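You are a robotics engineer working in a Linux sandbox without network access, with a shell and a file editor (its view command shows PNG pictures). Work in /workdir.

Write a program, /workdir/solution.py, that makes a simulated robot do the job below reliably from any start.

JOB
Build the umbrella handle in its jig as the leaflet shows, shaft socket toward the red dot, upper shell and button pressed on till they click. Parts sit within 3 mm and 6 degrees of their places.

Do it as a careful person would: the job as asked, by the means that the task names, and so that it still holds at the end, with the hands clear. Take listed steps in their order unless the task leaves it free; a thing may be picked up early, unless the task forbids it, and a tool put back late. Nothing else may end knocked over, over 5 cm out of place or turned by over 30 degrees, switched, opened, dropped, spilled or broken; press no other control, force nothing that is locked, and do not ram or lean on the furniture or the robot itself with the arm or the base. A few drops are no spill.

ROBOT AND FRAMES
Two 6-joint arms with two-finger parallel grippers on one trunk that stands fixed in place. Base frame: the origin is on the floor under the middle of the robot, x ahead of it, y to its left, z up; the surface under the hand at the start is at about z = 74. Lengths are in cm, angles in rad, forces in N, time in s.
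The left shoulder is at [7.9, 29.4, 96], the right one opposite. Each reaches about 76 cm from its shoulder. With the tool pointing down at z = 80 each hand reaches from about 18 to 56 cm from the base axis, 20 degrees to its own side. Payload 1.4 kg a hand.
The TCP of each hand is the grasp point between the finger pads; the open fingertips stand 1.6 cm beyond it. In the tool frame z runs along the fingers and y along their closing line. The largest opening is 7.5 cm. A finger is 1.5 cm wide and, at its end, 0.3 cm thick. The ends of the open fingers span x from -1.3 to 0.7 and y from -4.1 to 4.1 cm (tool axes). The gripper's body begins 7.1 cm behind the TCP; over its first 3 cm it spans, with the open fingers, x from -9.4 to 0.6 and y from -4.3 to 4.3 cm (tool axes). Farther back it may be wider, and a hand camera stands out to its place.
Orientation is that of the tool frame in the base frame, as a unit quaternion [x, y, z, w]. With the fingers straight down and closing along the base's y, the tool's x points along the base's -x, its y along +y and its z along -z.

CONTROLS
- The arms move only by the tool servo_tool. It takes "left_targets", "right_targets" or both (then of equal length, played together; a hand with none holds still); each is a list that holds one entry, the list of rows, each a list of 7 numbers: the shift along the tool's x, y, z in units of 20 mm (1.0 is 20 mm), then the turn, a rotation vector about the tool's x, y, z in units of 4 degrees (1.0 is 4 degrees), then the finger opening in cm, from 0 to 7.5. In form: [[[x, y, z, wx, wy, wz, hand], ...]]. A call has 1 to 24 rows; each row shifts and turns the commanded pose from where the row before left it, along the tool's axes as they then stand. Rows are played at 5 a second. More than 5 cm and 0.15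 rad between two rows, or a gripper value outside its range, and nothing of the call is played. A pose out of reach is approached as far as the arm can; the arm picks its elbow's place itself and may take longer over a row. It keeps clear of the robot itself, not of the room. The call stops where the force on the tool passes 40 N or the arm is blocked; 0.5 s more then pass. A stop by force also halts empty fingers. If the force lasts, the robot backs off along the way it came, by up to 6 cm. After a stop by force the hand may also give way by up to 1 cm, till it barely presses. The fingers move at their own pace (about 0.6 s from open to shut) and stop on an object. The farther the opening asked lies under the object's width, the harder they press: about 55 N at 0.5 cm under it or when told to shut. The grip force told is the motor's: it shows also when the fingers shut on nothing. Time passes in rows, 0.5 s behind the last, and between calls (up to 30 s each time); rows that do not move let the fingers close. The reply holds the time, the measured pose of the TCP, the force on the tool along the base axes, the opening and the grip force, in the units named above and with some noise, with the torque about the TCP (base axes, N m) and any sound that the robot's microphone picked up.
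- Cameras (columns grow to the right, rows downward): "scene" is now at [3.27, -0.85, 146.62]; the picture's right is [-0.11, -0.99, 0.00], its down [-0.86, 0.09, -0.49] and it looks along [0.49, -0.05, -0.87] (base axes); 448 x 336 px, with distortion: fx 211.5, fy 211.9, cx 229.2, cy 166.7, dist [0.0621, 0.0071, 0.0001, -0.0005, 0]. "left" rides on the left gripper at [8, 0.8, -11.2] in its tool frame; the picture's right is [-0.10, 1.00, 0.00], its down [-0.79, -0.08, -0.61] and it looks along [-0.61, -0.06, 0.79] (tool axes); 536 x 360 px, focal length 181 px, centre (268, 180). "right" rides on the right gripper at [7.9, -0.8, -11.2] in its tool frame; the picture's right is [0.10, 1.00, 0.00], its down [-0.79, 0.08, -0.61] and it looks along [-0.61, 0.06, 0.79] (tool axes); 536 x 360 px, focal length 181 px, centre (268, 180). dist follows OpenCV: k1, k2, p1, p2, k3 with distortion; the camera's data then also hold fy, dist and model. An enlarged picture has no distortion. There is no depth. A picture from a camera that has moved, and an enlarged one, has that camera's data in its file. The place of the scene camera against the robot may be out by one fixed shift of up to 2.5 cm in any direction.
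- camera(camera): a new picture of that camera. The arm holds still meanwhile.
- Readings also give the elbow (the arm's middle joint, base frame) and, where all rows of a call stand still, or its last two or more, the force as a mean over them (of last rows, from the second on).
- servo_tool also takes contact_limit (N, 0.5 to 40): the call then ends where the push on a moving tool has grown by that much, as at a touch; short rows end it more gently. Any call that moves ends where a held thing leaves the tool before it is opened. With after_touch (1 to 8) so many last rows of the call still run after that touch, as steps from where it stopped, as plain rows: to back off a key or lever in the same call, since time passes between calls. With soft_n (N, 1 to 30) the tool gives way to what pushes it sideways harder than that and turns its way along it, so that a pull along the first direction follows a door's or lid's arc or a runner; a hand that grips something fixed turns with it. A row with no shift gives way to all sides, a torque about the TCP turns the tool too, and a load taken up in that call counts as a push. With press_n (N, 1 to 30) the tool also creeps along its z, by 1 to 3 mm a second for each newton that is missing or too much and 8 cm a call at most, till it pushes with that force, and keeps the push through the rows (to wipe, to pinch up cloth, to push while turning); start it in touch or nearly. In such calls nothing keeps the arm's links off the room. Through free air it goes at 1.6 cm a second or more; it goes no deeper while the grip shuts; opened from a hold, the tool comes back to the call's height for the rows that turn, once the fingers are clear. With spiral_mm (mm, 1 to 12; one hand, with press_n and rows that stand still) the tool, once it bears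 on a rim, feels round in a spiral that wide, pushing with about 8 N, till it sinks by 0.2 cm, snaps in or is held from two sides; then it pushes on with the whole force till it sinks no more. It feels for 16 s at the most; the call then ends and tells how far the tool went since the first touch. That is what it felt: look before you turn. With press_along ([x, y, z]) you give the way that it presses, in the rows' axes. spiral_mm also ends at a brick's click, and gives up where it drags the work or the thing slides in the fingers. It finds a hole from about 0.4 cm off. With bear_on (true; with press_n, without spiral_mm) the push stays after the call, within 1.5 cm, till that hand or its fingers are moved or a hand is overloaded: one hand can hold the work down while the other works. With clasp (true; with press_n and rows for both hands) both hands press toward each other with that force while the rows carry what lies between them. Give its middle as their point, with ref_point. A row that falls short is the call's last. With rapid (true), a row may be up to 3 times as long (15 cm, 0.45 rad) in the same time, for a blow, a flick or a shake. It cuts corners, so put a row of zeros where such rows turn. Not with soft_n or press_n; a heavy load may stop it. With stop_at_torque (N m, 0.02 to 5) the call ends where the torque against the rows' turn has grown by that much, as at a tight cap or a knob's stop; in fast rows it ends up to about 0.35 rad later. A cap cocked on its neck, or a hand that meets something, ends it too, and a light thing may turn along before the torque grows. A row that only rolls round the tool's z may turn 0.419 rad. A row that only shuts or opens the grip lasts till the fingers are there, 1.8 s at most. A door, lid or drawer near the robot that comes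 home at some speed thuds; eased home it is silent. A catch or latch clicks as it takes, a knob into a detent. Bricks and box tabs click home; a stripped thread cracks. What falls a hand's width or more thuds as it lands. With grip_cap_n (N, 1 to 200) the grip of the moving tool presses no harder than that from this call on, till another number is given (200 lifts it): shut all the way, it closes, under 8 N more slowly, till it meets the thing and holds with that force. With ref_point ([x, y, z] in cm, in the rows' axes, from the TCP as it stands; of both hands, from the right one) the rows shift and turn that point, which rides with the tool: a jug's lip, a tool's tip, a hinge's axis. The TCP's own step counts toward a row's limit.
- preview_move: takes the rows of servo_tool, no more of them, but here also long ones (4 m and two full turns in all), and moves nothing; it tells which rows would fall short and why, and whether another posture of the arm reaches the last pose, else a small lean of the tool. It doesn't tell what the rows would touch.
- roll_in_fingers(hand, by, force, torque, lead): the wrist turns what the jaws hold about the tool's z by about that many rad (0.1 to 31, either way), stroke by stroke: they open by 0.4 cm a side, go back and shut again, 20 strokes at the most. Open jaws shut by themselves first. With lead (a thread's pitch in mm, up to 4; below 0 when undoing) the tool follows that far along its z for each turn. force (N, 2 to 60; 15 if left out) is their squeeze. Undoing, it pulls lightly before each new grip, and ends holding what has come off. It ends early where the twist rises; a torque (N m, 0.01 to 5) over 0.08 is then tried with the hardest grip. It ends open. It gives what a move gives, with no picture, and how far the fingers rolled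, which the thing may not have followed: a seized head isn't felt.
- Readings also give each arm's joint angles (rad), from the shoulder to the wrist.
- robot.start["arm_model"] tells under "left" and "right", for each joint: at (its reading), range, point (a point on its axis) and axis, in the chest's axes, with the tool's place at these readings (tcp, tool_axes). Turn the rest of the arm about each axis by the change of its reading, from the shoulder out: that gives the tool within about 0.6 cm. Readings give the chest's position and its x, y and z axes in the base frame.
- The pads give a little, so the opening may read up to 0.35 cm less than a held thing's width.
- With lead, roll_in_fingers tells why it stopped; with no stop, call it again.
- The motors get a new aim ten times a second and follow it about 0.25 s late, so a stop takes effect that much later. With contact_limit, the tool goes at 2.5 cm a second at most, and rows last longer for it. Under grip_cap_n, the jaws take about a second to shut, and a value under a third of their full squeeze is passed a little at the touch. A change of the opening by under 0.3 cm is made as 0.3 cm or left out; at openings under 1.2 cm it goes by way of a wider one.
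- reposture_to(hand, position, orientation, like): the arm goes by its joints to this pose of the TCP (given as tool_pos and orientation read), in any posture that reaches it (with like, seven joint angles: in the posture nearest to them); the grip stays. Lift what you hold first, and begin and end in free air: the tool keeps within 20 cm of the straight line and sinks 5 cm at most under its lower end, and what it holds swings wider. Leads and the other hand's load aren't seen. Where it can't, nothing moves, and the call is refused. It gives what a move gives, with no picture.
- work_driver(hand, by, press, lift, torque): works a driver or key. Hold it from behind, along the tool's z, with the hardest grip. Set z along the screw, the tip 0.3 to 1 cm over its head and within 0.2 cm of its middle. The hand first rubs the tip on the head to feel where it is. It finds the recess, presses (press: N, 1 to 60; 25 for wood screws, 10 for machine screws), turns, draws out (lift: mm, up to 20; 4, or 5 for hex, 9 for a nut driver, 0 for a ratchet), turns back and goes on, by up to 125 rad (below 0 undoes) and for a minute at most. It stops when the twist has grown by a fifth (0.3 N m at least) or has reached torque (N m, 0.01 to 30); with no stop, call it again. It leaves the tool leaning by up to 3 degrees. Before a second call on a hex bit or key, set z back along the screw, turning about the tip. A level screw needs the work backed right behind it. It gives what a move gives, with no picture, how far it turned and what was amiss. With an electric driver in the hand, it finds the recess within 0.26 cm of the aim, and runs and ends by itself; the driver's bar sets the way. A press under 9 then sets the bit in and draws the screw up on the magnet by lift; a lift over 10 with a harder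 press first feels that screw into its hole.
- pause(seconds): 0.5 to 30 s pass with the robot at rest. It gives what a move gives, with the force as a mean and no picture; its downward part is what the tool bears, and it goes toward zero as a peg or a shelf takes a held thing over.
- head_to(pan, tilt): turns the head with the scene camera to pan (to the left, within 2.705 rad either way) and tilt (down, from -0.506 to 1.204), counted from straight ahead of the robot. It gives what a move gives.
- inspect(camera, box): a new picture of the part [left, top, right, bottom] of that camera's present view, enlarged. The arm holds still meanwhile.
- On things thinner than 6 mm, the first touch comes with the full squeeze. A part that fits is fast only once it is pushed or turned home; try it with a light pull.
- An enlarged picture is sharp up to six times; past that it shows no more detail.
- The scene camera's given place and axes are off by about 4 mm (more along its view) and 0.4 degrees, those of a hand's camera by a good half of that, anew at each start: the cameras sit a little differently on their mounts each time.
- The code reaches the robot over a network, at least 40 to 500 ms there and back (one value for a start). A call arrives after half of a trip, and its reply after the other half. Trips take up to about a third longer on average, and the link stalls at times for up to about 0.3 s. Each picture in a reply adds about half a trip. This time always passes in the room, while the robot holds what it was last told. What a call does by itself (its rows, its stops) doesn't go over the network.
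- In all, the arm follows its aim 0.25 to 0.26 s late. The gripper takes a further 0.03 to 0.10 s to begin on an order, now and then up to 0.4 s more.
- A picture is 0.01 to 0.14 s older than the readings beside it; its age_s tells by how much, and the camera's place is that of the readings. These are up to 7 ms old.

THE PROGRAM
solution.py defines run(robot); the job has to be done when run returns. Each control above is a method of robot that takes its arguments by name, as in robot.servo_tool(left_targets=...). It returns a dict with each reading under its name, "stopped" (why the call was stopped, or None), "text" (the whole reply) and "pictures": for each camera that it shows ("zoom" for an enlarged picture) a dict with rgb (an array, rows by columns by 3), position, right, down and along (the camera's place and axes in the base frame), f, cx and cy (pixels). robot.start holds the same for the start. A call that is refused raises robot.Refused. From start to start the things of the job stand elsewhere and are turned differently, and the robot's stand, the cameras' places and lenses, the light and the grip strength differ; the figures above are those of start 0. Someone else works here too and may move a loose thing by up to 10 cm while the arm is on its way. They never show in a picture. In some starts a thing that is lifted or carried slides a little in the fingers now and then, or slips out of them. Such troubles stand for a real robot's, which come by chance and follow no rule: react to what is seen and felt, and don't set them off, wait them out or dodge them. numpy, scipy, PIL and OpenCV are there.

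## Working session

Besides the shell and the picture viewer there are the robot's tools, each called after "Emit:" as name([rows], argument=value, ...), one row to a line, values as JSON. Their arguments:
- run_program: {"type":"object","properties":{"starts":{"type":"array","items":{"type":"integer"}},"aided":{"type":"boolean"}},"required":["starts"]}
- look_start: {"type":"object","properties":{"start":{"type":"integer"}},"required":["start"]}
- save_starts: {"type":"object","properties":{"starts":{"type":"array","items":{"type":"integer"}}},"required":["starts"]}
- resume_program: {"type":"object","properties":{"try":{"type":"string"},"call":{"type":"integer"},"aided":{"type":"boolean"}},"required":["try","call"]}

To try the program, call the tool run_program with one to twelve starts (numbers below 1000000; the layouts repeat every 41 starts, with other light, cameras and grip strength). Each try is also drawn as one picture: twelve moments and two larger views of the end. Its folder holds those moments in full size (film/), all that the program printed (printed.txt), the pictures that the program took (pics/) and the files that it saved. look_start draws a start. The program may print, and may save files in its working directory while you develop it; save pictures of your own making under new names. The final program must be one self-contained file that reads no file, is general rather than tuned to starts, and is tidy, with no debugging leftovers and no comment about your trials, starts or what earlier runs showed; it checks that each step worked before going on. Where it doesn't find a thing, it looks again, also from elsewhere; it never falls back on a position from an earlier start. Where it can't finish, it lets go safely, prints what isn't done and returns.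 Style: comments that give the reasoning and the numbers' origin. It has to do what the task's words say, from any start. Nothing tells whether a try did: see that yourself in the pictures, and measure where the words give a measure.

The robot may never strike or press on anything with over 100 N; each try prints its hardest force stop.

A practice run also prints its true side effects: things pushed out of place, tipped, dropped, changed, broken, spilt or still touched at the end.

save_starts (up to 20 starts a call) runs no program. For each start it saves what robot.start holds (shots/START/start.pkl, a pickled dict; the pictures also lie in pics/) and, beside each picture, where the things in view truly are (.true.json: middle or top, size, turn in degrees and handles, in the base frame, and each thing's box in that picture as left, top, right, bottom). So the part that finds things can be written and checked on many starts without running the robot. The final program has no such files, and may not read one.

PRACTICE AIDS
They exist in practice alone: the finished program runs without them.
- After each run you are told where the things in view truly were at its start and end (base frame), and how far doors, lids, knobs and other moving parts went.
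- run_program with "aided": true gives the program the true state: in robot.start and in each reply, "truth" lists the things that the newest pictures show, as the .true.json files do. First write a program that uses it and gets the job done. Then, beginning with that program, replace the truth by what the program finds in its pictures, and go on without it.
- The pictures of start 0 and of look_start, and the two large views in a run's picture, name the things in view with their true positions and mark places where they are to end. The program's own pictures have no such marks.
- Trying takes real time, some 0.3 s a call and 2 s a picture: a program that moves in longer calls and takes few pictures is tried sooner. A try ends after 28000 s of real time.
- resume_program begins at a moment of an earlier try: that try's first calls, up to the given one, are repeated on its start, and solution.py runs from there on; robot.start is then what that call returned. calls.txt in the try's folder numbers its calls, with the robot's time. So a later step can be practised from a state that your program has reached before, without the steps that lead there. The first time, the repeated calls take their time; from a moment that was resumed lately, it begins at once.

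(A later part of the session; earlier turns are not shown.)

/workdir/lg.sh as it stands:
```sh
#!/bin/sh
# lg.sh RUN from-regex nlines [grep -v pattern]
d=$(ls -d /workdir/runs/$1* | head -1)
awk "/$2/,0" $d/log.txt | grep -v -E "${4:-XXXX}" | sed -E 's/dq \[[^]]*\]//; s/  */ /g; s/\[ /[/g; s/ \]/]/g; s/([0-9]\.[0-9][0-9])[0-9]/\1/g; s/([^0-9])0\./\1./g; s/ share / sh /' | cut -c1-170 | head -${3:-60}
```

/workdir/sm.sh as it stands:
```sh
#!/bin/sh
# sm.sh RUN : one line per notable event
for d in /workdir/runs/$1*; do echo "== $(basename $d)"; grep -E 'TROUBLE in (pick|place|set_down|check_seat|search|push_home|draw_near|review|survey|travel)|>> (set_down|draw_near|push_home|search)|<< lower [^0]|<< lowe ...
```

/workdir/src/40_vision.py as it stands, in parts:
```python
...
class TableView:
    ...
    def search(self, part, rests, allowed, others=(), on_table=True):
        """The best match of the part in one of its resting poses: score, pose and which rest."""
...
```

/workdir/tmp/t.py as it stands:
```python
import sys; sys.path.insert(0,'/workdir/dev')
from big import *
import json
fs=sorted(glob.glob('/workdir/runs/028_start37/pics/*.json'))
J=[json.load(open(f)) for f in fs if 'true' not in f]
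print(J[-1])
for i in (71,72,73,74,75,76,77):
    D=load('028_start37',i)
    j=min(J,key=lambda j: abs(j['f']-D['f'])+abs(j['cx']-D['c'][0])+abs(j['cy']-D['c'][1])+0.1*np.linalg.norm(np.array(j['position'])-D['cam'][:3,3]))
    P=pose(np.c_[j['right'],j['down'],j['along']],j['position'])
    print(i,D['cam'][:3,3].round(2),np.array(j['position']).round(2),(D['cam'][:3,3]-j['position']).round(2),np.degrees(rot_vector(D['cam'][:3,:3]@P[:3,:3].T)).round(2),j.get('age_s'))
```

Emit:
run_program(starts=[1,2,37,22,25,28,32,34,39,38,20,5])

```text
start 1: the program ran to its end; ended at 1273 s after 609 calls; force stops 0; side effects: none; picture: runs/029_start1/film.png
truly, at the start (base frame, cm): blue lower shell middle [39.1, -4.7, 75.2], turned 174.0 degrees; cream shaft socket middle [38.0, 8.9, 75.0], turned 22.0 degrees; white catch middle [44.3, -17.9, 74.5], turned 17.0 degrees; yellow lock block middle [52.4, -12.6, 74.8], turned -56.0 degrees; black strap eye middle [31.4, 6.6, 74.5], turned 139.0 degrees; blue upper shell middle [54.1, -21.6, 75.0], turned 130.0 degrees; red button middle [66.2, -19.0, 74.6], turned 34.0 degrees; blue parts box middle [66.5, -33.9, 76.0], turned -41.0 degrees; leaflet middle [66.4, 12.4, 87.3], turned -43.0 degrees; yellow parts box middle [73.5, -26.9, 76.0], turned -48.0 degrees
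truly, at the end (base frame, cm): blue lower shell middle [51.2, 3.9, 76.2], turned -45.0 degrees; cream shaft socket middle [53.9, 1.3, 76.4], turned -44.0 degrees; white catch middle [51.4, 3.7, 76.8], turned -44.0 degrees; black strap eye middle [47.7, 7.4, 75.9], turned -45.0 degrees; blue upper shell middle [51.2, 3.9, 77.4], turned -44.0 degrees; red button middle [51.0, 4.1, 78.6], turned 40.0 degrees
truly, parts that move: small brown carton left bottom flap turns from 90 (shut) to 0 (open) degrees: 0 at the start, 0 to 0 on the way, 0 at the end; small brown carton left wall turns from 90 (shut) to 0 (open) degrees: 2 at the start, 2 to 2 on the way, 2 at the end; small brown carton left top flap turns from 90 (shut) to 0 (open) degrees: 0 at the start, 0 to 0 on the way, 0 at the end
The handle is built.
calls 609 clock 1273 real 2047 cpu 127

start 2: the program ran to its end; ended at 1343 s after 578 calls; force stops 0; side effects: none; picture: runs/029_start2/film.png
truly, at the start (base frame, cm): blue lower shell middle [33.1, 6.6, 75.2], turned 48.0 degrees; cream shaft socket middle [42.5, -4.3, 75.0], turned -16.0 degrees; white catch middle [42.3, 3.4, 74.5], turned 40.0 degrees; yellow lock block middle [50.2, -10.7, 74.8], turned -32.0 degrees; black strap eye middle [40.4, 13.1, 74.5], turned 140.0 degrees; blue upper shell middle [58.4, -23.3, 75.0], turned 138.0 degrees; red button middle [54.2, -8.1, 74.6], turned 32.0 degrees; leaflet middle [71.8, 15.7, 87.3], turned -46.0 degrees
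truly, at the end (base frame, cm): blue lower shell middle [51.3, 3.9, 76.2], turned -45.0 degrees; cream shaft socket middle [53.9, 1.3, 76.4], turned -45.0 degrees; white catch middle [51.4, 3.8, 76.8], turned -44.0 degrees; yellow lock block middle [49.5, 5.6, 76.2], turned -45.0 degrees; black strap eye middle [47.8, 7.4, 75.9], turned -45.0 degrees; blue upper shell middle [51.3, 3.9, 77.4], turned -45.0 degrees; red button middle [51.1, 4.1, 78.6], turned 70.0 degrees
truly, parts that move: small brown carton left bottom flap turns from 90 (shut) to 0 (open) degrees: 0 at the start, 0 to 0 on the way, 0 at the end; small brown carton front bottom flap turns from 90 (shut) to 0 (open) degrees: 0 at the start, 0 to 0 on the way, 0 at the end; small brown carton left wall turns from 90 (shut) to 0 (open) degrees: 2 at the start, 2 to 2 on the way, 2 at the end; small brown carton left top flap turns from 90 (shut) to 0 (open) degrees: 0 at the start, 0 to 0 on the way, 0 at the end
The handle is built.
calls 578 clock 1343 real 2071 cpu 118

start 37: the program ran to its end; ended at 1304 s after 659 calls; force stops 2, the hardest at 40 N; side effects: none; picture: runs/029_start37/film.png
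truly, at the start (base frame, cm): blue lower shell middle [47.4, 18.9, 75.2], turned -115.0 degrees; cream shaft socket middle [74.8, -8.4, 75.0], turned -30.0 degrees; steel spring middle [30.3, 9.2, 74.4], turned -80.0 degrees; white catch middle [43.6, 6.4, 74.5], turned -3.0 degrees; yellow lock block middle [36.2, 11.9, 74.8], turned -133.0 degrees; black strap eye middle [56.4, -17.6, 74.5], turned -125.0 degrees; blue upper shell middle [59.6, -7.8, 75.0], turned -177.0 degrees; red button middle [37.1, 16.5, 74.6], turned -136.0 degrees; leaflet middle [75.2, 23.9, 87.3], turned -47.0 degrees
truly, at the end (base frame, cm): blue lower shell middle [58.3, 11.0, 76.2], turned -45.0 degrees; cream shaft socket middle [60.9, 8.4, 76.4], turned -45.0 degrees; steel spring middle [58.1, 11.3, 75.8], turned 148.0 degrees; white catch middle [58.5, 10.9, 76.8], turned -45.0 degrees; yellow lock block middle [56.6, 12.8, 76.2], turned 135.0 degrees; black strap eye middle [54.8, 14.6, 75.9], turned -45.0 degrees; blue upper shell middle [58.3, 11.0, 77.4], turned -45.0 degrees; red button middle [58.2, 11.3, 78.7], turned 89.0 degrees
truly, parts that move: light switch rocker turns from -7 (shut) to 7 (open) degrees: 7 at the start, 7 to 7 on the way, 7 at the end; small brown carton left bottom flap turns from 90 (shut) to 0 (open) degrees: 0 at the start, 0 to 0 on the way, 0 at the end; small brown carton front bottom flap turns from 90 (shut) to 0 (open) degrees: 0 at the start, 0 to 0 on the way, 0 at the end; small brown carton left wall turns from 90 (shut) to 0 (open) degrees: 2 at the start, 2 to 2 on the way, 2 at the end; small brown carton left top flap turns from 90 (shut) to 0 (open) degrees: 0 at the start, 0 to 0 on the way, 0 at the end; small brown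 carton front top flap turns from 90 (shut) to 0 (open) degrees: 0 at the start, 0 to 0 on the way, 0 at the end
shaft socket: the right arm was stopped: stopped in row 5 (right hand): the force on the tool passed its limit at 40 N (the readings are from after the stop); the commanded pose is now the measured one
shaft socket: the right arm was stopped: stopped in row 6 (right hand): the force on the tool passed its limit at 40 N (the readings are from after the stop); the commanded pose is now the measured one
The handle is built.
calls 659 clock 1304 real 2093 cpu 132

start 22: the program ran to its end; ended at 1093 s after 556 calls; force stops 0; side effects: none; picture: runs/029_start22/film.png
truly, at the start (base frame, cm): blue lower shell middle [59.9, 13.0, 75.2], turned 119.0 degrees; cream shaft socket middle [35.7, 23.3, 75.0], turned 76.0 degrees; white catch middle [24.7, 12.5, 74.5], turned 5.0 degrees; yellow lock block middle [26.0, 7.4, 74.8], turned -143.0 degrees; black strap eye middle [33.7, 11.8, 74.5], turned 132.0 degrees; blue upper shell middle [60.9, -5.7, 75.0], turned -98.0 degrees; red button middle [36.3, 0.7, 74.6], turned -159.0 degrees; leaflet middle [65.6, 29.3, 87.3], turned -45.0 degrees; light switch rocker middle [52.0, 59.1, 124.3], turned to 7.0 degrees (shut -7.0, open 7.0)
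truly, at the end (base frame, cm): blue lower shell middle [47.7, 14.5, 76.2], turned -45.0 degrees; cream shaft socket middle [50.3, 11.9, 76.4], turned -45.0 degrees; white catch middle [47.9, 14.4, 76.8], turned -43.0 degrees; yellow lock block middle [45.9, 16.3, 76.2], turned -45.0 degrees; black strap eye middle [44.1, 18.1, 75.9], turned -45.0 degrees; blue upper shell middle [47.7, 14.5, 77.4], turned -45.0 degrees; red button middle [47.5, 14.7, 78.6], turned -107.0 degrees; light switch rocker middle [52.0, 59.1, 124.3], turned to 7.0 degrees (shut -7.0, open 7.0)
truly, parts that move: light switch rocker turns from -7 (shut) to 7 (open) degrees: 7 at the start, 7 to 7 on the way, 7 at the end; small brown carton left bottom flap turns from 90 (shut) to 0 (open) degrees: 0 at the start, 0 to 0 on the way, 0 at the end; small brown carton front bottom flap turns from 90 (shut) to 0 (open) degrees: 0 at the start, 0 to 0 on the way, 0 at the end; small brown carton left wall turns from 90 (shut) to 0 (open) degrees: 2 at the start, 2 to 2 on the way, 2 at the end; small brown carton left top flap turns from 90 (shut) to 0 (open) degrees: 0 at the start, 0 to 0 on the way, 0 at the end
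The handle is built.
calls 556 clock 1093 real 1829 cpu 122

start 25: the program ran to its end; ended at 1121 s after 459 calls; force stops 0; side effects: none; picture: runs/029_start25/film.png
truly, at the start (base frame, cm): blue lower shell middle [32.2, 14.3, 75.2], turned -85.0 degrees; cream shaft socket middle [37.9, 5.5, 75.0], turned -109.0 degrees; white catch middle [45.9, 4.3, 74.5], turned -153.0 degrees; yellow lock block middle [49.9, -12.0, 74.8], turned 20.0 degrees; black strap eye middle [46.3, -1.4, 74.5], turned 62.0 degrees; blue upper shell middle [56.2, 7.0, 75.0], turned -6.0 degrees; red button middle [68.4, 1.8, 74.6], turned 162.0 degrees; leaflet middle [57.9, 32.1, 87.3], turned -44.0 degrees; blue parts box middle [59.4, -19.8, 76.0], turned -41.0 degrees
truly, at the end (base frame, cm): blue lower shell middle [44.1, 18.2, 76.4], turned -45.0 degrees; cream shaft socket middle [46.8, 15.6, 76.4], turned -44.0 degrees; steel spring middle [19.6, 13.3, 74.4], turned 52.0 degrees; white catch middle [45.9, 4.3, 74.5], turned -153.0 degrees; yellow lock block middle [42.3, 20.0, 76.6], turned 135.0 degrees; black strap eye middle [40.5, 21.8, 76.3], turned -45.0 degrees; blue upper shell middle [56.2, 7.0, 75.0], turned -6.0 degrees
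truly, parts that move: small brown carton left bottom flap turns from 90 (shut) to 0 (open) degrees: 0 at the start, 0 to 0 on the way, 0 at the end; small brown carton front bottom flap turns from 90 (shut) to 0 (open) degrees: 0 at the start, 0 to 0 on the way, 0 at the end; small brown carton left wall turns from 90 (shut) to 0 (open) degrees: 2 at the start, 2 to 2 on the way, 2 at the end; small brown carton left top flap turns from 90 (shut) to 0 (open) degrees: 0 at the start, 0 to 0 on the way, 0 at the end
lock block: the lock block sits too badly in the fingers
spring: the spring is not where it was
spring: the spring is not where it was
spring: the spring is not where it was
spring: the spring is not where it was
spring: the spring is not where it was
spring: the spring is not where it was
spring: the spring is not where it was
spring: the spring is not where it was
spring: the spring is not where it was
spring: the spring is not where it was
spring: the spring is not where it was
spring: the spring is not where it was
spring: the spring is not where it was
spring: the spring is not where it was
spring: the spring is not where it was
Giving up: the spring would not go into its place
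Not in place: spring, catch, upper shell, button
calls 459 clock 1120 real 1588 cpu 118

start 28: the program ran to its end; ended at 1420 s after 676 calls; force stops 0; side effects: none; picture: runs/029_start28/film.png
truly, at the start (base frame, cm): blue lower shell middle [36.1, 12.6, 75.2], turned 162.0 degrees; cream shaft socket middle [45.3, -18.0, 75.0], turned 18.0 degrees; steel spring middle [33.0, -3.0, 74.4], turned -133.0 degrees; white catch middle [55.7, -11.5, 74.5], turned -104.0 degrees; yellow lock block middle [42.1, 15.7, 74.8], turned 158.0 degrees; black strap eye middle [61.7, -17.0, 74.5], turned 105.0 degrees; blue upper shell middle [40.5, -2.1, 75.0], turned -65.0 degrees; red button middle [47.5, -9.1, 74.6], turned -102.0 degrees; leaflet middle [65.7, 13.6, 87.3], turned -53.0 degrees; blue parts box middle [66.5, -33.9, 76.0], turned -41.0 degrees
truly, at the end (base frame, cm): blue lower shell middle [51.3, 3.9, 76.2], turned -45.0 degrees; cream shaft socket middle [53.9, 1.3, 76.4], turned -46.0 degrees; steel spring middle [51.1, 4.0, 75.8], turned 92.0 degrees; white catch middle [51.4, 3.8, 76.8], turned -46.0 degrees; yellow lock block middle [49.6, 5.6, 76.2], turned 135.0 degrees; black strap eye middle [47.8, 7.4, 75.9], turned -45.0 degrees; blue upper shell middle [51.3, 3.9, 77.4], turned -45.0 degrees; red button middle [51.1, 4.1, 78.6], turned -91.0 degrees
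truly, parts that move: small brown carton left bottom flap turns from 90 (shut) to 0 (open) degrees: 0 at the start, 0 to 0 on the way, 0 at the end; small brown carton front bottom flap turns from 90 (shut) to 0 (open) degrees: 0 at the start, 0 to 0 on the way, 0 at the end; small brown carton left wall turns from 90 (shut) to 0 (open) degrees: 2 at the start, 2 to 2 on the way, 2 at the end; small brown carton left top flap turns from 90 (shut) to 0 (open) degrees: 0 at the start, 0 to 0 on the way, 0 at the end
lower shell: the lower shell is not where it was
The handle is built.
calls 676 clock 1420 real 2215 cpu 151

start 32: the program ran to its end; ended at 1280 s after 497 calls; force stops 0; side effects: none; picture: runs/029_start32/film.png
truly, at the start (base frame, cm): blue lower shell middle [39.8, 28.2, 75.2], turned -123.0 degrees; cream shaft socket middle [53.4, 16.1, 75.0], turned -36.0 degrees; steel spring middle [44.2, -2.2, 74.4], turned 82.0 degrees; white catch middle [40.8, -8.2, 74.5], turned -79.0 degrees; yellow lock block middle [54.8, -16.6, 74.8], turned 53.0 degrees; black strap eye middle [37.7, 11.7, 74.5], turned 53.0 degrees; blue upper shell middle [68.3, -7.5, 75.0], turned -63.0 degrees; red button middle [56.0, -1.3, 74.6], turned 27.0 degrees; leaflet middle [69.0, 24.9, 87.3], turned -46.0 degrees; blue parts box middle [66.5, -26.9, 76.0], turned -41.0 degrees
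truly, at the end (base frame, cm): blue lower shell middle [51.3, 11.0, 76.2], turned -45.0 degrees; cream shaft socket middle [54.0, 8.4, 76.4], turned -45.0 degrees; steel spring middle [51.1, 11.2, 75.8], turned -114.0 degrees; white catch middle [51.4, 10.9, 76.8], turned -42.0 degrees; yellow lock block middle [49.6, 12.8, 76.2], turned 135.0 degrees; black strap eye middle [47.8, 14.5, 75.9], turned -45.0 degrees; blue upper shell middle [51.3, 11.0, 77.4], turned -45.0 degrees; red button middle [51.1, 11.2, 78.6], turned 30.0 degrees
truly, parts that move: light switch rocker turns from -7 (shut) to 7 (open) degrees: 7 at the start, 7 to 7 on the way, 7 at the end; small brown carton left bottom flap turns from 90 (shut) to 0 (open) degrees: 0 at the start, 0 to 0 on the way, 0 at the end; small brown carton front bottom flap turns from 90 (shut) to 0 (open) degrees: 0 at the start, 0 to 0 on the way, 0 at the end; small brown carton left wall turns from 90 (shut) to 0 (open) degrees: 2 at the start, 2 to 2 on the way, 2 at the end; small brown carton left top flap turns from 90 (shut) to 0 (open) degrees: 0 at the start, 0 to 0 on the way, 0 at the end
The handle is built.
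calls 497 clock 1280 real 1992 cpu 110

start 34: the program did not end by itself; ended at 90 s after 36 calls; force stops 0; side effects: none; picture: runs/029_start34/film.png
truly, at the start (base frame, cm): blue lower shell middle [44.1, 19.6, 75.2], turned 138.0 degrees; cream shaft socket middle [49.2, -5.9, 75.0], turned 151.0 degrees; white catch middle [65.6, -11.5, 74.5], turned 37.0 degrees; yellow lock block middle [42.8, 2.2, 74.8], turned -80.0 degrees; black strap eye middle [64.8, -2.1, 74.5], turned 73.0 degrees; blue upper shell middle [60.7, -22.4, 75.0], turned 31.0 degrees; red button middle [39.4, 9.3, 74.6], turned -27.0 degrees; leaflet middle [72.0, 22.4, 87.3], turned -44.0 degrees
truly, at the end (base frame, cm): blue lower shell middle [44.1, 19.6, 75.2], turned 138.0 degrees; cream shaft socket middle [49.2, -5.9, 75.0], turned 151.0 degrees; yellow lock block middle [42.8, 2.2, 74.8], turned -80.0 degrees; black strap eye middle [64.8, -2.1, 74.5], turned 73.0 degrees; blue upper shell middle [60.7, -22.4, 75.0], turned 31.0 degrees; red button middle [39.4, 9.3, 74.6], turned -27.0 degrees; leaflet middle [72.0, 22.4, 87.3], turned -44.0 degrees; yellow parts box middle [77.1, -23.3, 76.0], turned -48.0 degrees; green parts box middle [84.1, -16.3, 76.0], turned -43.0 degrees; blue parts box middle [70.0, -30.4, 76.0], turned -41.0 degrees
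truly, parts that move: light switch rocker turns from -7 (shut) to 7 (open) degrees: 7 at the start, 7 to 7 on the way, 7 at the end

start 39: the program ran to its end; ended at 1267 s after 632 calls; force stops 0; side effects: none; picture: runs/029_start39/film.png
truly, at the start (base frame, cm): blue lower shell middle [47.6, 24.1, 75.2], turned 151.0 degrees; cream shaft socket middle [50.3, -1.4, 75.0], turned 175.0 degrees; white catch middle [40.5, 9.8, 74.5], turned -170.0 degrees; yellow lock block middle [41.1, -8.8, 74.8], turned -32.0 degrees; black strap eye middle [42.5, 2.6, 74.5], turned 64.0 degrees; blue upper shell middle [69.9, 2.2, 75.0], turned 100.0 degrees; red button middle [42.9, -3.2, 74.6], turned -43.0 degrees; leaflet middle [68.4, 27.3, 87.3], turned -45.0 degrees; blue parts box middle [66.5, -26.9, 76.0], turned -41.0 degrees
truly, at the end (base frame, cm): blue lower shell middle [51.3, 10.9, 76.2], turned -45.0 degrees; cream shaft socket middle [53.9, 8.3, 76.4], turned -45.0 degrees; white catch middle [51.4, 10.8, 76.8], turned -45.0 degrees; yellow lock block middle [49.5, 12.7, 76.2], turned -45.0 degrees; black strap eye middle [47.7, 14.5, 75.9], turned -45.0 degrees; blue upper shell middle [51.3, 10.9, 77.4], turned -45.0 degrees; red button middle [51.1, 11.1, 78.6], turned -41.0 degrees
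truly, parts that move: light switch rocker turns from -7 (shut) to 7 (open) degrees: 7 at the start, 7 to 7 on the way, 7 at the end; small brown carton left bottom flap turns from 90 (shut) to 0 (open) degrees: 0 at the start, 0 to 0 on the way, 0 at the end; small brown carton front bottom flap turns from 90 (shut) to 0 (open) degrees: 0 at the start, 0 to 0 on the way, 0 at the end; small brown carton left wall turns from 90 (shut) to 0 (open) degrees: 2 at the start, 2 to 2 on the way, 2 at the end; small brown carton left top flap turns from 90 (shut) to 0 (open) degrees: 0 at the start, 0 to 0 on the way, 0 at the end
The handle is built.
calls 632 clock 1267 real 2091 cpu 138

start 38: the program ran to its end; ended at 1074 s after 579 calls; force stops 0; side effects: none; picture: runs/029_start38/film.png
truly, at the start (base frame, cm): blue lower shell middle [51.2, -13.5, 75.2], turned 137.0 degrees; cream shaft socket middle [31.4, -43.5, 75.0], turned 24.0 degrees; steel spring middle [30.7, -12.2, 74.4], turned 123.0 degrees; white catch middle [37.9, -33.4, 74.5], turned 62.0 degrees; yellow lock block middle [59.3, -50.1, 74.8], turned -62.0 degrees; black strap eye middle [38.5, -26.5, 74.5], turned 2.0 degrees; blue upper shell middle [39.5, -45.7, 75.0], turned -96.0 degrees; red button middle [32.5, -32.4, 74.6], turned -173.0 degrees; blue parts box middle [33.0, -66.0, 76.0], turned -86.0 degrees; yellow parts box middle [43.0, -66.0, 76.0], turned -93.0 degrees; green parts box middle [53.0, -66.0, 76.0], turned -88.0 degrees; leaflet middle [72.4, -28.5, 87.3], turned -90.0 degrees
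truly, at the end (base frame, cm): blue lower shell middle [49.0, -28.5, 76.2], turned -90.0 degrees; cream shaft socket middle [49.1, -32.3, 76.4], turned -90.0 degrees; steel spring middle [49.0, -28.3, 75.8], turned -171.0 degrees; white catch middle [49.1, -28.7, 76.8], turned -89.0 degrees; yellow lock block middle [49.0, -26.1, 76.2], turned 90.0 degrees; black strap eye middle [49.0, -23.6, 75.9], turned -90.0 degrees; blue upper shell middle [49.0, -28.5, 77.4], turned -90.0 degrees; red button middle [49.0, -28.2, 78.6], turned -175.0 degrees; blue parts box middle [33.0, -66.0, 76.0], turned -86.0 degrees; yellow parts box middle [43.0, -66.0, 76.0], turned -93.0 degrees
truly, parts that move: small brown carton left bottom flap turns from 90 (shut) to 0 (open) degrees: 0 at the start, 0 to 0 on the way, 0 at the end; small brown carton left wall turns from 90 (shut) to 0 (open) degrees: 2 at the start, 2 to 2 on the way, 2 at the end; small brown carton left top flap turns from 90 (shut) to 0 (open) degrees: 0 at the start, 0 to 0 on the way, 0 at the end; small brown carton front top flap turns from 90 (shut) to 0 (open) degrees: 0 at the start, 0 to 0 on the way, 0 at the end; small brown carton front bottom flap turns from 90 (shut) to 0 (open) degrees: 0 at the start, 0 to 0 on the way, 0 at the end
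lower shell: the lower shell sits too badly in the fingers
catch: the catch sits too badly in the fingers
upper shell: the upper shell is not where it was
The handle is built.
calls 579 clock 1074 real 1856 cpu 128

start 20: the program ran to its end; ended at 1723 s after 746 calls; force stops 0; side effects: none; picture: runs/029_start20/film.png
truly, at the start (base frame, cm): blue lower shell middle [37.8, 8.3, 75.2], turned -176.0 degrees; cream shaft socket middle [42.2, 1.2, 75.0], turned 13.0 degrees; white catch middle [44.2, 19.5, 74.5], turned 91.0 degrees; yellow lock block middle [44.0, -4.0, 74.8], turned 175.0 degrees; black strap eye middle [55.0, 17.8, 74.5], turned 151.0 degrees; blue upper shell middle [64.8, -7.5, 75.0], turned -137.0 degrees; leaflet middle [71.3, 21.7, 87.3], turned -45.0 degrees
truly, at the end (base frame, cm): blue lower shell middle [54.9, 7.4, 76.2], turned -45.0 degrees; cream shaft socket middle [57.5, 4.7, 76.4], turned -45.0 degrees; white catch middle [55.0, 7.3, 76.8], turned -42.0 degrees; yellow lock block middle [53.1, 9.1, 76.2], turned -45.0 degrees; black strap eye middle [51.3, 11.0, 75.9], turned -45.0 degrees; blue upper shell middle [54.9, 7.4, 77.4], turned -45.0 degrees; red button middle [54.7, 7.6, 78.6], turned 125.0 degrees
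truly, parts that move: light switch rocker turns from -7 (shut) to 7 (open) degrees: 7 at the start, 7 to 7 on the way, 7 at the end; small brown carton left bottom flap turns from 90 (shut) to 0 (open) degrees: 0 at the start, 0 to 0 on the way, 0 at the end; small brown carton front bottom flap turns from 90 (shut) to 0 (open) degrees: 0 at the start, 0 to 0 on the way, 0 at the end; small brown carton left wall turns from 90 (shut) to 0 (open) degrees: 2 at the start, 2 to 2 on the way, 2 at the end; small brown carton left top flap turns from 90 (shut) to 0 (open) degrees: 0 at the start, 0 to 0 on the way, 0 at the end
lock block: the left arm was stopped: stopped in row 6 (left hand): the held thing left the tool; the commanded pose is now the measured one
upper shell: the left arm was stopped: stopped in row 8 (left hand): the held thing left the tool; the commanded pose is now the measured one
button: the button sits too badly in the fingers
The handle is built.
calls 746 clock 1722 real 2551 cpu 165

start 5: the program ran to its end; ended at 1055 s after 513 calls; force stops 0; side effects: none; picture: runs/029_start5/film.png
truly, at the start (base frame, cm): blue lower shell middle [27.2, 8.5, 75.2], turned 47.0 degrees; cream shaft socket middle [42.8, 22.5, 75.0], turned 38.0 degrees; white catch middle [37.3, -6.2, 74.5], turned -54.0 degrees; yellow lock block middle [64.5, 0.9, 74.8], turned 29.0 degrees; black strap eye middle [38.2, 2.3, 74.5], turned -40.0 degrees; blue upper shell middle [51.4, -7.7, 75.0], turned 103.0 degrees; red button middle [29.0, 18.2, 74.6], turned 170.0 degrees; blue parts box middle [62.9, -30.4, 76.0], turned -41.0 degrees; yellow parts box middle [70.0, -23.3, 76.0], turned -48.0 degrees; leaflet middle [67.7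, 20.1, 87.3], turned -44.0 degrees
truly, at the end (base frame, cm): blue lower shell middle [47.8, 7.4, 76.2], turned -45.0 degrees; cream shaft socket middle [50.4, 4.8, 76.4], turned -45.0 degrees; white catch middle [47.9, 7.3, 76.8], turned -44.0 degrees; yellow lock block middle [46.0, 9.2, 76.2], turned 135.0 degrees; black strap eye middle [44.3, 10.9, 75.9], turned -45.0 degrees; blue upper shell middle [47.8, 7.4, 77.4], turned -44.0 degrees; red button middle [47.6, 7.6, 78.6], turned -140.0 degrees; light switch rocker middle [52.0, 52.0, 124.3], turned to 7.0 degrees (shut -7.0, open 7.0)
truly, parts that move: light switch rocker turns from -7 (shut) to 7 (open) degrees: 7 at the start, 7 to 7 on the way, 7 at the end; small brown carton left bottom flap turns from 90 (shut) to 0 (open) degrees: 0 at the start, 0 to 0 on the way, 0 at the end; small brown carton front bottom flap turns from 90 (shut) to 0 (open) degrees: 0 at the start, 0 to 0 on the way, 0 at the end; small brown carton left wall turns from 90 (shut) to 0 (open) degrees: 2 at the start, 2 to 2 on the way, 2 at the end; small brown carton left top flap turns from 90 (shut) to 0 (open) degrees: 0 at the start, 0 to 0 on the way, 0 at the end
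upper shell: the upper shell is not where it was
The handle is built.
calls 513 clock 1055 real 1749 cpu 117
```

```bash
cd /workdir; cat runs/029_start34/printed.txt | tail; tail -8 runs/029_start34/log.txt | cut -c1-200; ./sm.sh 029 | cut -c1-420; free -m
```

```text
[  28    38.3] << find True
[  28    38.3] >> travel left [47.5  4.1 92.1]
[  32    73.1]  crept [ 0.081 -0.061  0.039] [0.15 0.05 0.03]
[  32    73.1] #002 left  jig          ok  sup 0.92 col 0.71 share 1.00 chi   1.3 d 27 off [ 0.721 -0.12  -0.116] [-0.8 -0.7 -1.3] 
[  32    73.1] >> travel left [48.4 10.4 87.4]
[  34    80.3]  crept [ 0.1   -0.197 -0.042] [ 0.07 -0.02  0.03]
[  34    80.3] #003 left  jig          ok  sup 0.83 col 0.72 share 1.00 chi   1.8 d 22 off [ 0.117  0.174 -0.152] [-0.3  0.3  0. ] 
[  34    80.3] >> travel left [52.2  5.7 86.7]
== 029_start1
39 |0|;58 set_down lower shell right;69 lower 0.33
123 |1|
165 |2|;182 set_down strap eye left;243 lower 0.68;245 sweep False -0.02
274 |3|
319 |4|
366 |5|;382 set_down catch right;395 lower 0.28
457 |6|;482 set_down upper shell right;497 lower 0.42;546 snap@13N
552 |7|;599 snap@9N;
== 029_start2
49 |0|
105 |1|
150 |2|;167 set_down strap eye left
240 |3|
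285 |4|
344 |5|
403 |6|;423 set_down upper shell right;436 lower 0.27;496 lower 0.86;498 sweep True -0.23;510 snap@12N
516 |7|;569 snap@9N;
== 029_start20
37 |0|;53 set_down lower shell left;112 lower 0.53;114 sweep False -0.19;139 lower 0.59;141 sweep False 0.03
175 |1|
223 |2|;245 set_down strap eye left;259 lower 0.28
316 |3|;331 servo_tool left {} STOP stopped in row 6 (left hand): the held thing left the tool; the commanded pose is ;331 travel the left arm was stopped: stopped in row 6 (left hand): the held thing left the tool; the commanded;331 place the left arm was stopped: stopped in row 6 (left hand): the held thing left the tool; the commanded ;333 set_down lock block left;347 search lock block
399 |4|
448 |5|
509 |6|;529 set_down upper shell right;548 search upper shell;575 servo_tool left {} STOP stopped in row 8 (left hand): the held thing left the tool; the commanded pose is ;575 travel the left arm was stopped: stopped in row 8 (left hand): the held thing left the tool; the commanded;575 place the left arm was stopped: stopped in row 8 (left hand): the held thing left the tool; the commanded ;575 search upper shell;62
635 |7|;662 place the button sits too badly in the fingers;664 set_down button right;681 lower 0.43;685 search button;737 snap@9N;
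== 029_start22
50 |0|;69 set_down lower shell left;85 lower 0.39
142 |1|
195 |2|;210 set_down strap eye left;224 lower 0.3
272 |3|
318 |4|
360 |5|
418 |6|;437 set_down upper shell right;448 lower 0.42;500 snap@9N
506 |7|;548 snap@9N;
== 029_start25
48 |0|
99 |1|
141 |2|
193 |3|;214 place the lock block sits too badly in the fingers;216 set_down lock block left;226 lower 0.42
277 |4|;286 pick the spring is not where it was;288 search spring;299 pick the spring is not where it was;301 search spring;312 pick the spring is not where it was;314 search spring;325 pick the spring is not where it was;327 search spring;338 pick the spring is not where it was;340 search spring;351 pick the spring is not where it was;353 search spring;364 pick the spring is not where it was;366 search spring;377 pi
== 029_start28
49 |0|;57 pick the lower shell is not where it was;59 search lower shell;87 set_down lower shell right;102 lower 0.29
162 |1|;182 set_down shaft socket right
244 |2|;265 set_down strap eye right;278 lower 0.44
338 |3|
384 |4|;434 lower 0.49
463 |5|;488 set_down catch right;499 lower 0.33
562 |6|;607 snap@12N
613 |7|;662 snap@10N;
== 029_start32
46 |0|
88 |1|
137 |2|
184 |3|
236 |4|
288 |5|
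344 |6|;363 set_down upper shell right;380 lower 0.38;441 snap@12N
447 |7|;489 snap@7N;
== 029_start34

== 029_start37
36 |0|
77 |1|;77 draw_near shaft socket right [73.9 -8.1 77.2];128 servo_tool right {} STOP stopped in row 5 (right hand): the force on the tool passed its limit at 40 N (th;128 pick the right arm was stopped: stopped in row 5 (right hand): the force on the tool passed its limit at 4;130 servo_tool right {} STOP stopped in row 6 (right hand): the force on the tool passed its limit at 40 N (th;153 set_down shaft socket right
216 |2|;236 set_down strap eye right;249 lower 0.33
315 |3|
362 |4|
414 |5|
470 |6|;491 set_down upper shell right;504 lower 0.35;562 snap@11N
568 |7|;618 push_home button;647 lower 0.9;653 snap@1N;
== 029_start38
50 |0|;69 place the lower shell sits too badly in the fingers;71 set_down lower shell right;85 lower 0.26
130 |1|
177 |2|
230 |3|
286 |4|
336 |5|;361 place the catch sits too badly in the fingers;363 set_down catch right
450 |6|;454 pick the upper shell is not where it was;456 search upper shell;519 snap@13N
525 |7|;571 snap@9N;
== 029_start39
48 |0|;69 set_down lower shell left
130 |1|
183 |2|
233 |3|
282 |4|
329 |5|;344 set_down catch left;356 lower 0.33
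422 |6|;422 draw_near upper shell left [70.4  1.2 77.1];450 lower 0.27;473 set_down upper shell left;485 lower 0.49;545 snap@12N
551 |7|;600 push_home button;621 lower 0.92;626 snap@9N;
== 029_start5
48 |0|
97 |1|
145 |2|
185 |3|;228 lower 0.42;230 sweep True -0.61
236 |4|
287 |5|
348 |6|;357 pick the upper shell is not where it was;359 search upper shell;377 set_down upper shell right;393 lower 0.41;456 snap@12N
462 |7|;503 snap@9N;
               total        used        free      shared  buff/cache   available
Mem:            3984         377        2858          13        1005        3607
Swap:              0           0           0
```

```bash
cd /workdir && ./lg.sh 029_start25 '>> place lock' 130 'watch rel|servo_tool|travel|#.*(lower shell|jig|lock block) +ok' | sed -E 's/F \[[^]]*\]//' | cut -c1-135 | head -100
```

```text
[214 497.6] >> place lock block left
[214 497.6] << TROUBLE in place the lock block sits too badly in the fingers
[214 497.6] >> recover lock block
[215 500.1] gl l [49.58 -11.14 77.81] r-a [.05 -.02 -.08] F None gap 1.11 
[216 503.0] gl l [49.53 -11.06 79.61] r-a [-.03 .08 -.83]  gap 1.11 
[216 503.0] >> set_down lock block left
[219 515.5] crept [-.02 .04 -.07] [.05 . -.02]
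[220 519.2] gl l [45.85 -2.28 76.87] r-a [.02 .09 -.05]  gap 1.11 
[221 521.0] gl l [45.87 -2.37 76.66] r-a [.05 .05 -.04]  gap 1.11 
[222 522.8] gl l [45.78 -2.43 76.51] r-a [-.01 -.01 .02]  gap 1.11 
[223 524.6] gl l [45.9 -2.44 76.28] r-a [.08 -.06 .02]  gap 1.11 
[224 526.4] gl l [45.89 -2.44 76.27] r-a [.11 -.1 .23]  gap 1.11 
[225 528.2] gl l [45.9 -2.42 76.26] r-a [.16 -.12 .44]  gap 1.11 
[226 529.9] gl l [45.93 -2.43 76.24] r-a [.24 -.16 .64]  gap 1.11 
[226 529.9] << lower .42
[226 529.9] >> let_go left
[227 531.9] grip 2.51 gap 2.52 moved [.05 .07 .06]
[228 533.4] gl l [46.13 -2.5 76.59] r-a [-.01 -.01 -.1] F None gap 2.52 
[229 536.4] gl l [46.05 -2.37 78.97] r-a [-.09 .13 -.74]  gap 2.52 
[230 536.4] crept [-.03 .04 -.02] [.14 .01 -.02]
[230 536.4] >> review 
[232 547.0] grip 7.5 gap 7.5 moved [.01 -.1 .14]
[232 547.0] >> check_seat lower shell left
[234 547.0] misfit lower shell .81 [-.21 .03 .11] [. .9 -.3]
[234 547.0] << check_seat True
[234 547.0] >> plan lock block
[234 547.0] >> pick lock block left w1.2 grip pitch -10 cost .4
[237 561.6] grip 2.6 gap 2.56 moved [.05 .01 -.12]
[238 561.6] crept [-.12 -.19 -.03] [-.14 -. .01]
[238 561.6] >> is_reversed left lock block
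[238 561.6] << is_reversed False
[239 565.5] gl l [46.62 -2.02 78.97] r-a [.23 .01 .29]  gap 2.56 
[240 565.5] crept [-.10 -.20 -.01] [-.22 -.06 .]
[241 569.1] gl l [46.57 -2.02 77.18] r-a [.2 .02 .3]  gap 2.56 
[242 569.1] crept [-.11 -.17 -.02] [-.17 -.13 .03]
[243 572.0] gl l [46.53 -2.06 76.78] r-a [.17 .05 .29]  gap 2.56 
[244 572.0] crept [-.10 -.16 -.04] [-.12 -.12 -.03]
[245 575.2] gl l [46.46 -2.07 76.69] r-a [.11 .07 .29]  gap 2.56 
[246 575.2] crept [-.09 -.18 -.02] [-.18 -.08 .03]
[247 579.0] grip .2 gap 1.11 moved [-.00 .13 -.22]
[248 580.4] gl l [46.45 -1.97 76.89] r-a [.03 .01 .02] F None gap 1.11 
[249 582.9] gl l [46.3 -1.79 77.72] r-a [-.12 .2 -.67]  gap 1.11 
[250 582.9] crept [-.07 -.16 -.02] [-.18 -.11 .04]
[250 582.9] >> place lock block left
[254 601.1] crept [-.07 -.18 -.00] [-.15 -.04 .08]
[257 607.4] gl l [41.75 20.16 79.76] r-a [.07 -.11 .24]  gap 1.11 rel [.12 -.02 1.68] [-.4 -.3 179.7]
[258 607.4] crept [-.07 -.15 .02] [-.15 -.14 .02]
[259 610.4] gl l [41.65 20.2 79.41] r-a [-.06 -.11 .12]  gap 1.11 rel [.00 -.06 1.32] [-.3 -.1 -179.9]
[260 610.4] crept [-.07 -.16 -.01] [-.17 -.1 .06]
[261 613.5] gl l [41.71 20.23 79.15] r-a [-.12 -.11 .1]  gap 1.11 rel [.02 -.00 1.06] [-.3 -.2 -179.9]
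[262 613.5] crept [-.06 -.17 .] [-.18 -.09 .07]
[263 616.7] gl l [41.77 20.23 79.08] r-a [-.13 -.08 .03]  gap 1.11 rel [.07 .03 .98] [-.2 -.2 -180.]
[264 616.7] crept [-.07 -.16 -.03] [-.15 -.07 -.01]
[265 619.7] gl l [41.77 20.23 78.83] r-a [-.17 -.08 -.]  gap 1.11 rel [.08 .03 .73] [-.1 -.2 -180.]
[266 619.7] crept [-.06 -.17 -.04] [-.19 -.14 .]
[267 622.9] gl l [41.9 20.2 78.73] r-a [-.09 -.09 .13]  gap 1.11 rel [.21 .10 .63] [.3 -.1 -180.]
[268 622.9] crept [-.09 -.17 -.01] [-.12 -.09 -.04]
[269 626.1] gl l [41.93 20.23 78.62] r-a [-.03 -.09 .23]  gap 1.11 rel [.21 .15 .52] [. .3 -179.8]
[270 627.8] gl l [41.93 20.08 78.61] r-a [.13 -.27 .38]  gap 1.11 rel [.32 .05 .51] [.1 .4 -179.9]
[271 629.7] gl l [41.92 20.17 78.57] r-a [.28 -.3 .49]  gap 1.11 rel [.25 .12 .47] [.4 .7 -179.8]
[271 629.7] << lower .0
[272 629.7] crept [-.05 -.17 -.00] [-.1 -.12 .04]
[272 629.7] >> let_go left
[273 632.9] grip 1.61 gap 1.62 moved [.00 -.06 -.08]
[274 634.5] gl l [41.86 20.11 78.73] r-a [-.07 -.05 -.17] F None gap 1.62 
[275 637.6] gl l [41.77 20.18 81.54] r-a [-.15 .02 -.37]  gap 1.62 
[275 637.6] >> check_seat lock block left
[276 637.6] crept [-.05 -.14 -.01] [-.18 -.07 .08]
[277 637.6] misfit lock block .42 [-.01 .00 .12] [.5 2.8 179.8]
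[277 637.6] << check_seat True
[277 637.6] CHECKPOINT 4 277
[277 637.6] >> install spring
[277 637.6] >> plan spring
[277 637.6] >> pick spring left w1.05 grip pitch -15 cost .5
[280 652.8] grip 2.45 gap 2.42 moved [-.05 .01 -.04]
[281 652.8] #136 left spring ok sup .86 col .72 sh 1.00 chi 3.3 d 18 off [.12 -.47 .41] [-.2 -.1 -.2] 
[281 652.8] >> is_reversed left spring
[281 652.8] << is_reversed False
[282 656.9] gl l [19.15 13.47 78.15] r-a [.19 -. .09]  gap 2.42 
[283 656.9] #137 left spring ok sup .91 col .73 sh 1.00 chi 1.0 d 17 off [-.02 -.06 .14] [-. -. -.8] 
[284 660.5] gl l [19.08 13.46 76.45] r-a [.15 .02 .19]  gap 2.42 
[285 660.5] #138 left spring BAD sup .16 col .72 sh 1.00 chi 1.4 d 15 off [-.01 .01 .38] [-. -.1 .1] 
[286 660.5] #139 left spring BAD sup .28 col .44 sh .75 chi 19.1 d 13 off [-.14 .85 2.34] [-1.8 .2 .2] 
[286 660.5] << TROUBLE in pick the spring is not where it was
[286 660.5] >> recover spring
[287 664.1] gl l [19.1 13.45 76.63] r-a [-.09 .17 -.22] F None gap 2.42 
[288 666.9] gl l [19.17 13.39 79.02] r-a [-.03 .12 -.33]  gap 2.42 
[288 666.9] >> search spring
[288 666.9] >> scan spring
[290 674.6] grip 7.5 gap 7.48 moved [.04 -.05 .09]
[291 674.6] >> find left spring
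[291 674.6] << find True
[291 674.6] << scan True
[291 674.6] misfit spring 99.72 [-13.50 -20.94 -2.08] [-.7 -2.1 42.7]
[291 674.6] >> plan spring
[291 674.6] >> pick spring left w1.05 grip pitch -15 cost .5
[293 685.4] grip 2.45 gap 2.44 moved [-.01 . .03]
[294 685.4] #140 left spring ok sup .92 col .72 sh 1.00 chi .3 d 18 off [-.11 -.01 .49] [. .2 -2.] 
[294 685.4] >> is_reversed left spring
[294 685.4] << is_reversed False
```

Emit:
run_program(starts=[34])

```text
start 34: the program ran to its end; ended at 90 s after 38 calls; force stops 0; side effects: none; picture: runs/030_start34/film.png
truly, at the start (base frame, cm): blue lower shell middle [44.1, 19.6, 75.2], turned 138.0 degrees; cream shaft socket middle [49.2, -5.9, 75.0], turned 151.0 degrees; white catch middle [65.6, -11.5, 74.5], turned 37.0 degrees; yellow lock block middle [42.8, 2.2, 74.8], turned -80.0 degrees; black strap eye middle [64.8, -2.1, 74.5], turned 73.0 degrees; blue upper shell middle [60.7, -22.4, 75.0], turned 31.0 degrees; red button middle [39.4, 9.3, 74.6], turned -27.0 degrees; leaflet middle [72.0, 22.4, 87.3], turned -44.0 degrees
truly, at the end (base frame, cm): blue lower shell middle [44.1, 19.6, 75.2], turned 138.0 degrees; cream shaft socket middle [49.2, -5.9, 75.0], turned 151.0 degrees; yellow lock block middle [42.8, 2.2, 74.8], turned -80.0 degrees; black strap eye middle [64.8, -2.1, 74.5], turned 73.0 degrees; blue upper shell middle [60.7, -22.4, 75.0], turned 31.0 degrees; red button middle [39.4, 9.3, 74.6], turned -27.0 degrees; leaflet middle [72.0, 22.4, 87.3], turned -44.0 degrees; yellow parts box middle [77.1, -23.3, 76.0], turned -48.0 degrees; green parts box middle [84.1, -16.3, 76.0], turned -43.0 degrees; blue parts box middle [70.0,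 -30.4, 76.0], turned -41.0 degrees
truly, parts that move: light switch rocker turns from -7 (shut) to 7 (open) degrees: 7 at the start, 7 to 7 on the way, 7 at the end
import 93 MB; now 92
{'stopped': None, 'text': '2.57 times; it has an f, cx and cy of its own', '2.57 times; it has an f, cx and cy of its own': '', 'pictures': ''}
job 95 MB; now 95
calibrate 124 MB; now 97
take_overview 201 MB; now 169
find 256 MB; now 256
find_leaflet 321 MB; now 266
find 327 MB; now 290
find 343 MB; now 344
find 360 MB; now 360
find 376 MB; now 376
[1235 1138]
loose_holds 694 MB; now 378
plan 694 MB; now 378
end 694 MB; now 378
calls 38 clock 90 real 98 cpu 31
```

```bash
cd /workdir && python - <<'E'
import glob,re,numpy as np
al=[];
for f in sorted(glob.glob('runs/029_*/log.txt')):
    prev=None;big=[];mx=0
    for l in open(f):
        if '>> travel' in l: prev=None
        m=re.search(r'^\[ *(\d+).*crept \[(.*?)\] \[(.*?)\]',l)
        if m:
            v=np.array(m[2].split(),float); mx=max(mx,np.linalg.norm(v))
            if prev is not None:
                d=np.linalg.norm(v-prev); al.append(d)
                if d>0.1: big.append((int(m[1]),round(d,2)))
            prev=v
    print(f[5:16],round(mx,2),big[:12])
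print(len(al),np.percentile(al,[50,90,99,100]).round(3))
E
python dev/big.py 029_start25 137,138,139,141,142 5 0.5
```

```text
029_start1/ 0.25 []
029_start2/ 0.29 [(80, np.float64(0.12)), (82, np.float64(0.13))]
029_start20 1.57 [(125, np.float64(0.16)), (127, np.float64(0.17)), (216, np.float64(0.2)), (419, np.float64(0.11)), (422, np.float64(0.11)), (423, np.float64(0.29)), (425, np.float64(0.3)), (427, np.float64(0.34)), (429, np.float64(0.22)), (431, np.float64(0.35)), (433, np.float64(0.22)), (435, np.float64(0.29))]
029_start22 0.26 []
029_start25 0.23 []
029_start28 0.24 [(566, np.float64(0.22)), (568, np.float64(0.21))]
029_start32 0.28 [(331, np.float64(0.18)), (466, np.float64(0.11)), (469, np.float64(0.15))]
029_start34 0.22 []
029_start37 0.26 [(96, np.float64(0.24)), (98, np.float64(0.26)), (350, np.float64(0.12)), (352, np.float64(0.11))]
029_start38 0.25 [(307, np.float64(0.21)), (309, np.float64(0.24)), (317, np.float64(0.17)), (319, np.float64(0.16)), (321, np.float64(0.11)), (323, np.float64(0.15)), (327, np.float64(0.15)), (539, np.float64(0.11))]
029_start39 0.29 [(296, np.float64(0.24)), (300, np.float64(0.26)), (301, np.float64(0.12)), (302, np.float64(0.21)), (304, np.float64(0.28)), (306, np.float64(0.11)), (308, np.float64(0.11)), (312, np.float64(0.12)), (314, np.float64(0.26)), (316, np.float64(0.2)), (318, np.float64(0.22)), (320, np.float64(0.17))]
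029_start5/ 0.36 [(82, np.float64(0.11)), (84, np.float64(0.13)), (255, np.float64(0.1)), (260, np.float64(0.18)), (261, np.float64(0.36)), (262, np.float64(0.26)), (264, np.float64(0.18)), (266, np.float64(0.21)), (268, np.float64(0.15)), (270, np.float64(0.27)), (272, np.float64(0.11)), (274, np.float64(0.27))]
1322 [0.034 0.064 0.276 1.501]
```

View /workdir/tmp/a.png

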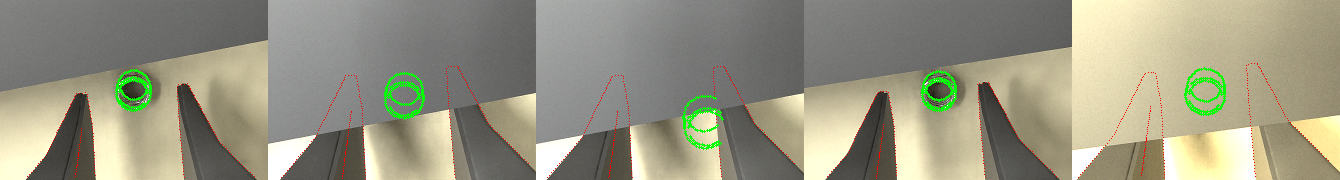

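```bash
cd /workdir && grep -E 'misfit (lower|shaft|strap|lock)|CHECKP' runs/029_start25/log.txt | head -14| cut -c1-120; ./lg.sh 029_start25 '>> place lower' 200 'watch rel|servo_tool|travel|crept|#' | sed -E 's/F \[[^]]*\]//; s/gl l \[[^]]*\]//' | cut -c1-135 | head -22; ./lg.sh 029_start25 '>> place strap' 200 'watch rel|servo_tool|travel|crept|#' | sed -E 's/F \[[^]]*\]//; s/gl l \[[^]]*\]//' | cut -c1-135 | head -22; grep -h 'misfit lower' runs/02[89]*/log.txt | awk '$6<20' | awk -F'misfit lower shell' '{print $2}' | sort -n | tail -12
```

```text
[  48   128.0] CHECKPOINT 0 48
[  99   251.2]    misfit lower shell 0.66 [-0.177  0.014  0.105] [-0.7  0.7 -0. ]
[  99   251.2] CHECKPOINT 1 99
[ 141   337.8]    misfit shaft socket 0.16 [-0.032  0.033 -0.004] [0.  0.4 0.4]
[ 141   337.8] CHECKPOINT 2 141
[ 193   449.9]    misfit strap eye 0.58 [-0.077 -0.103 -0.072] [ 0.1 -2.7  0.2]
[ 193   449.9] CHECKPOINT 3 193
[ 234   547.0]    misfit lower shell 0.81 [-0.219  0.034  0.113] [ 0.   0.9 -0.3]
[ 277   637.6]    misfit lock block 0.42 [-0.014  0.006  0.127] [  0.5   2.8 179.8]
[ 277   637.6] CHECKPOINT 4 277
[67 184.7] >> place lower shell left
[74 208.2]  r-a [.08 -.22 .26]  gap 3.72 rel [.21 -.09 1.70] [.2 -.2 .1]
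[76 211.5]  r-a [.08 -.21 .13]  gap 3.72 rel [.10 -.01 1.34] [-. -.1 .2]
[78 214.9]  r-a [.04 -.31 .01]  gap 3.72 rel [.14 -.08 1.00] [. -.1 .1]
[80 218.5]  r-a [.12 -.29 .01]  gap 3.72 rel [.11 .04 1.01] [. -.1 .2]
[82 222.3]  r-a [.05 -.24 -.05]  gap 3.72 rel [-.02 .06 .94] [-.1 .1 .3]
[84 225.4]  r-a [.06 -.26 .13]  gap 3.72 rel [.01 .06 .91] [-. .1 .2]
[86 228.8]  r-a [.01 -.15 .02]  gap 3.72 rel [-.10 .10 .59] [-.4 .3 -.1]
[88 233.2]  r-a [-.05 -.1 .19]  gap 3.72 rel [-.14 .07 .51] [-.4 .5 -.1]
[89 235.0]  r-a [-.1 -.06 .17]  gap 3.72 rel [-.15 .01 .27] [-.4 .8 -.3]
[90 236.8]  r-a [-.14 -.01 .44]  gap 3.72 rel [-.14 .00 .24] [-.5 .8 -.2]
[91 238.6]  r-a [-.14 .01 .69]  gap 3.72 rel [-.1 .00 .21] [-.5 1. -.2]
[92 240.5]  r-a [-.13 .04 .91]  gap 3.72 rel [-.09 .02 .17] [-.5 1. -.2]
[93 242.6]  r-a [-.14 .02 1.11]  gap 3.72 rel [-.05 -.01 .15] [-.3 1. -.3]
[93 242.6] << lower .0
[94 242.6] >> let_go left
[95 246.6] grip 5.12 gap 5.1 moved [-.02 .07 -.08]
[96 248.1]  r-a [.04 -.01 -.04] F None gap 5.1 
[97 251.2]  r-a [-.05 .06 -.49]  gap 5.1 
[97 251.2] >> check_seat lower shell left
[99 251.2] misfit lower shell .66 [-.17 .01 .10] [-.7 .7 -.]
[99 251.2] << check_seat True
[158 373.8] >> place strap eye left
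[166 406.7]  r-a [.08 .03 .21]  gap 1.68 rel [.03 .07 1.91] [-. -.1 -.1]
[168 409.9]  r-a [.16 .06 .21]  gap 1.68 rel [.04 .18 1.68] [-.1 -.3 .]
[170 413.8]  r-a [.15 .06 .14]  gap 1.68 rel [.03 .10 1.36] [.1 -.2 .1]
[172 416.9]  r-a [.01 .01 .04]  gap 1.68 rel [-.04 -.06 1.02] [-.2 .3 -.1]
[174 420.1]  r-a [-.05 -.02 .05]  gap 1.68 rel [-.01 -.05 1.04] [-.3 -. -.1]
[176 423.5]  r-a [-.08 -.04 .02]  gap 1.68 rel [.00 -.03 1.01] [-.4 -.2 -.]
[178 426.8]  r-a [.02 -.04 .09]  gap 1.68 rel [.08 .07 1.08] [-.3 -.1 .]
[180 429.8]  r-a [.08 -.04 .08]  gap 1.68 rel [.08 .12 1.07] [-.1 . -.1]
[182 433.0]  r-a [.17 -.05 .23]  gap 1.68 rel [.13 .12 .99] [-.2 -. -.1]
[184 436.6]  r-a [.19 -.03 .26]  gap 1.68 rel [.06 .12 .79] [-.2 -. -.2]
[185 438.5]  r-a [.18 -.08 .21]  gap 1.68 rel [.04 .00 .53] [-.1 -.1 -.2]
[186 440.3]  r-a [.16 -.08 .25]  gap 1.68 rel [.00 -.02 .27] [-.1 -.1 -.2]
[187 442.2]  r-a [.13 -.1 .25]  gap 1.68 rel [.00 -.05 -.02] [-.2 -. -.2]
[187 442.2] << lower .0
[188 442.2] >> let_go left
[189 445.6] grip 3.08 gap 3.09 moved [.00 .05 -.00]
[190 447.0]  r-a [-.14 .05 -.23] F None gap 3.09 
[191 449.9]  r-a [-.26 .1 -.27]  gap 3.09 
[191 449.9] >> check_seat strap eye left
[193 449.9] misfit strap eye .58 [-.07 -.10 -.07] [.1 -2.7 .2]
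[193 449.9] << check_seat True
```

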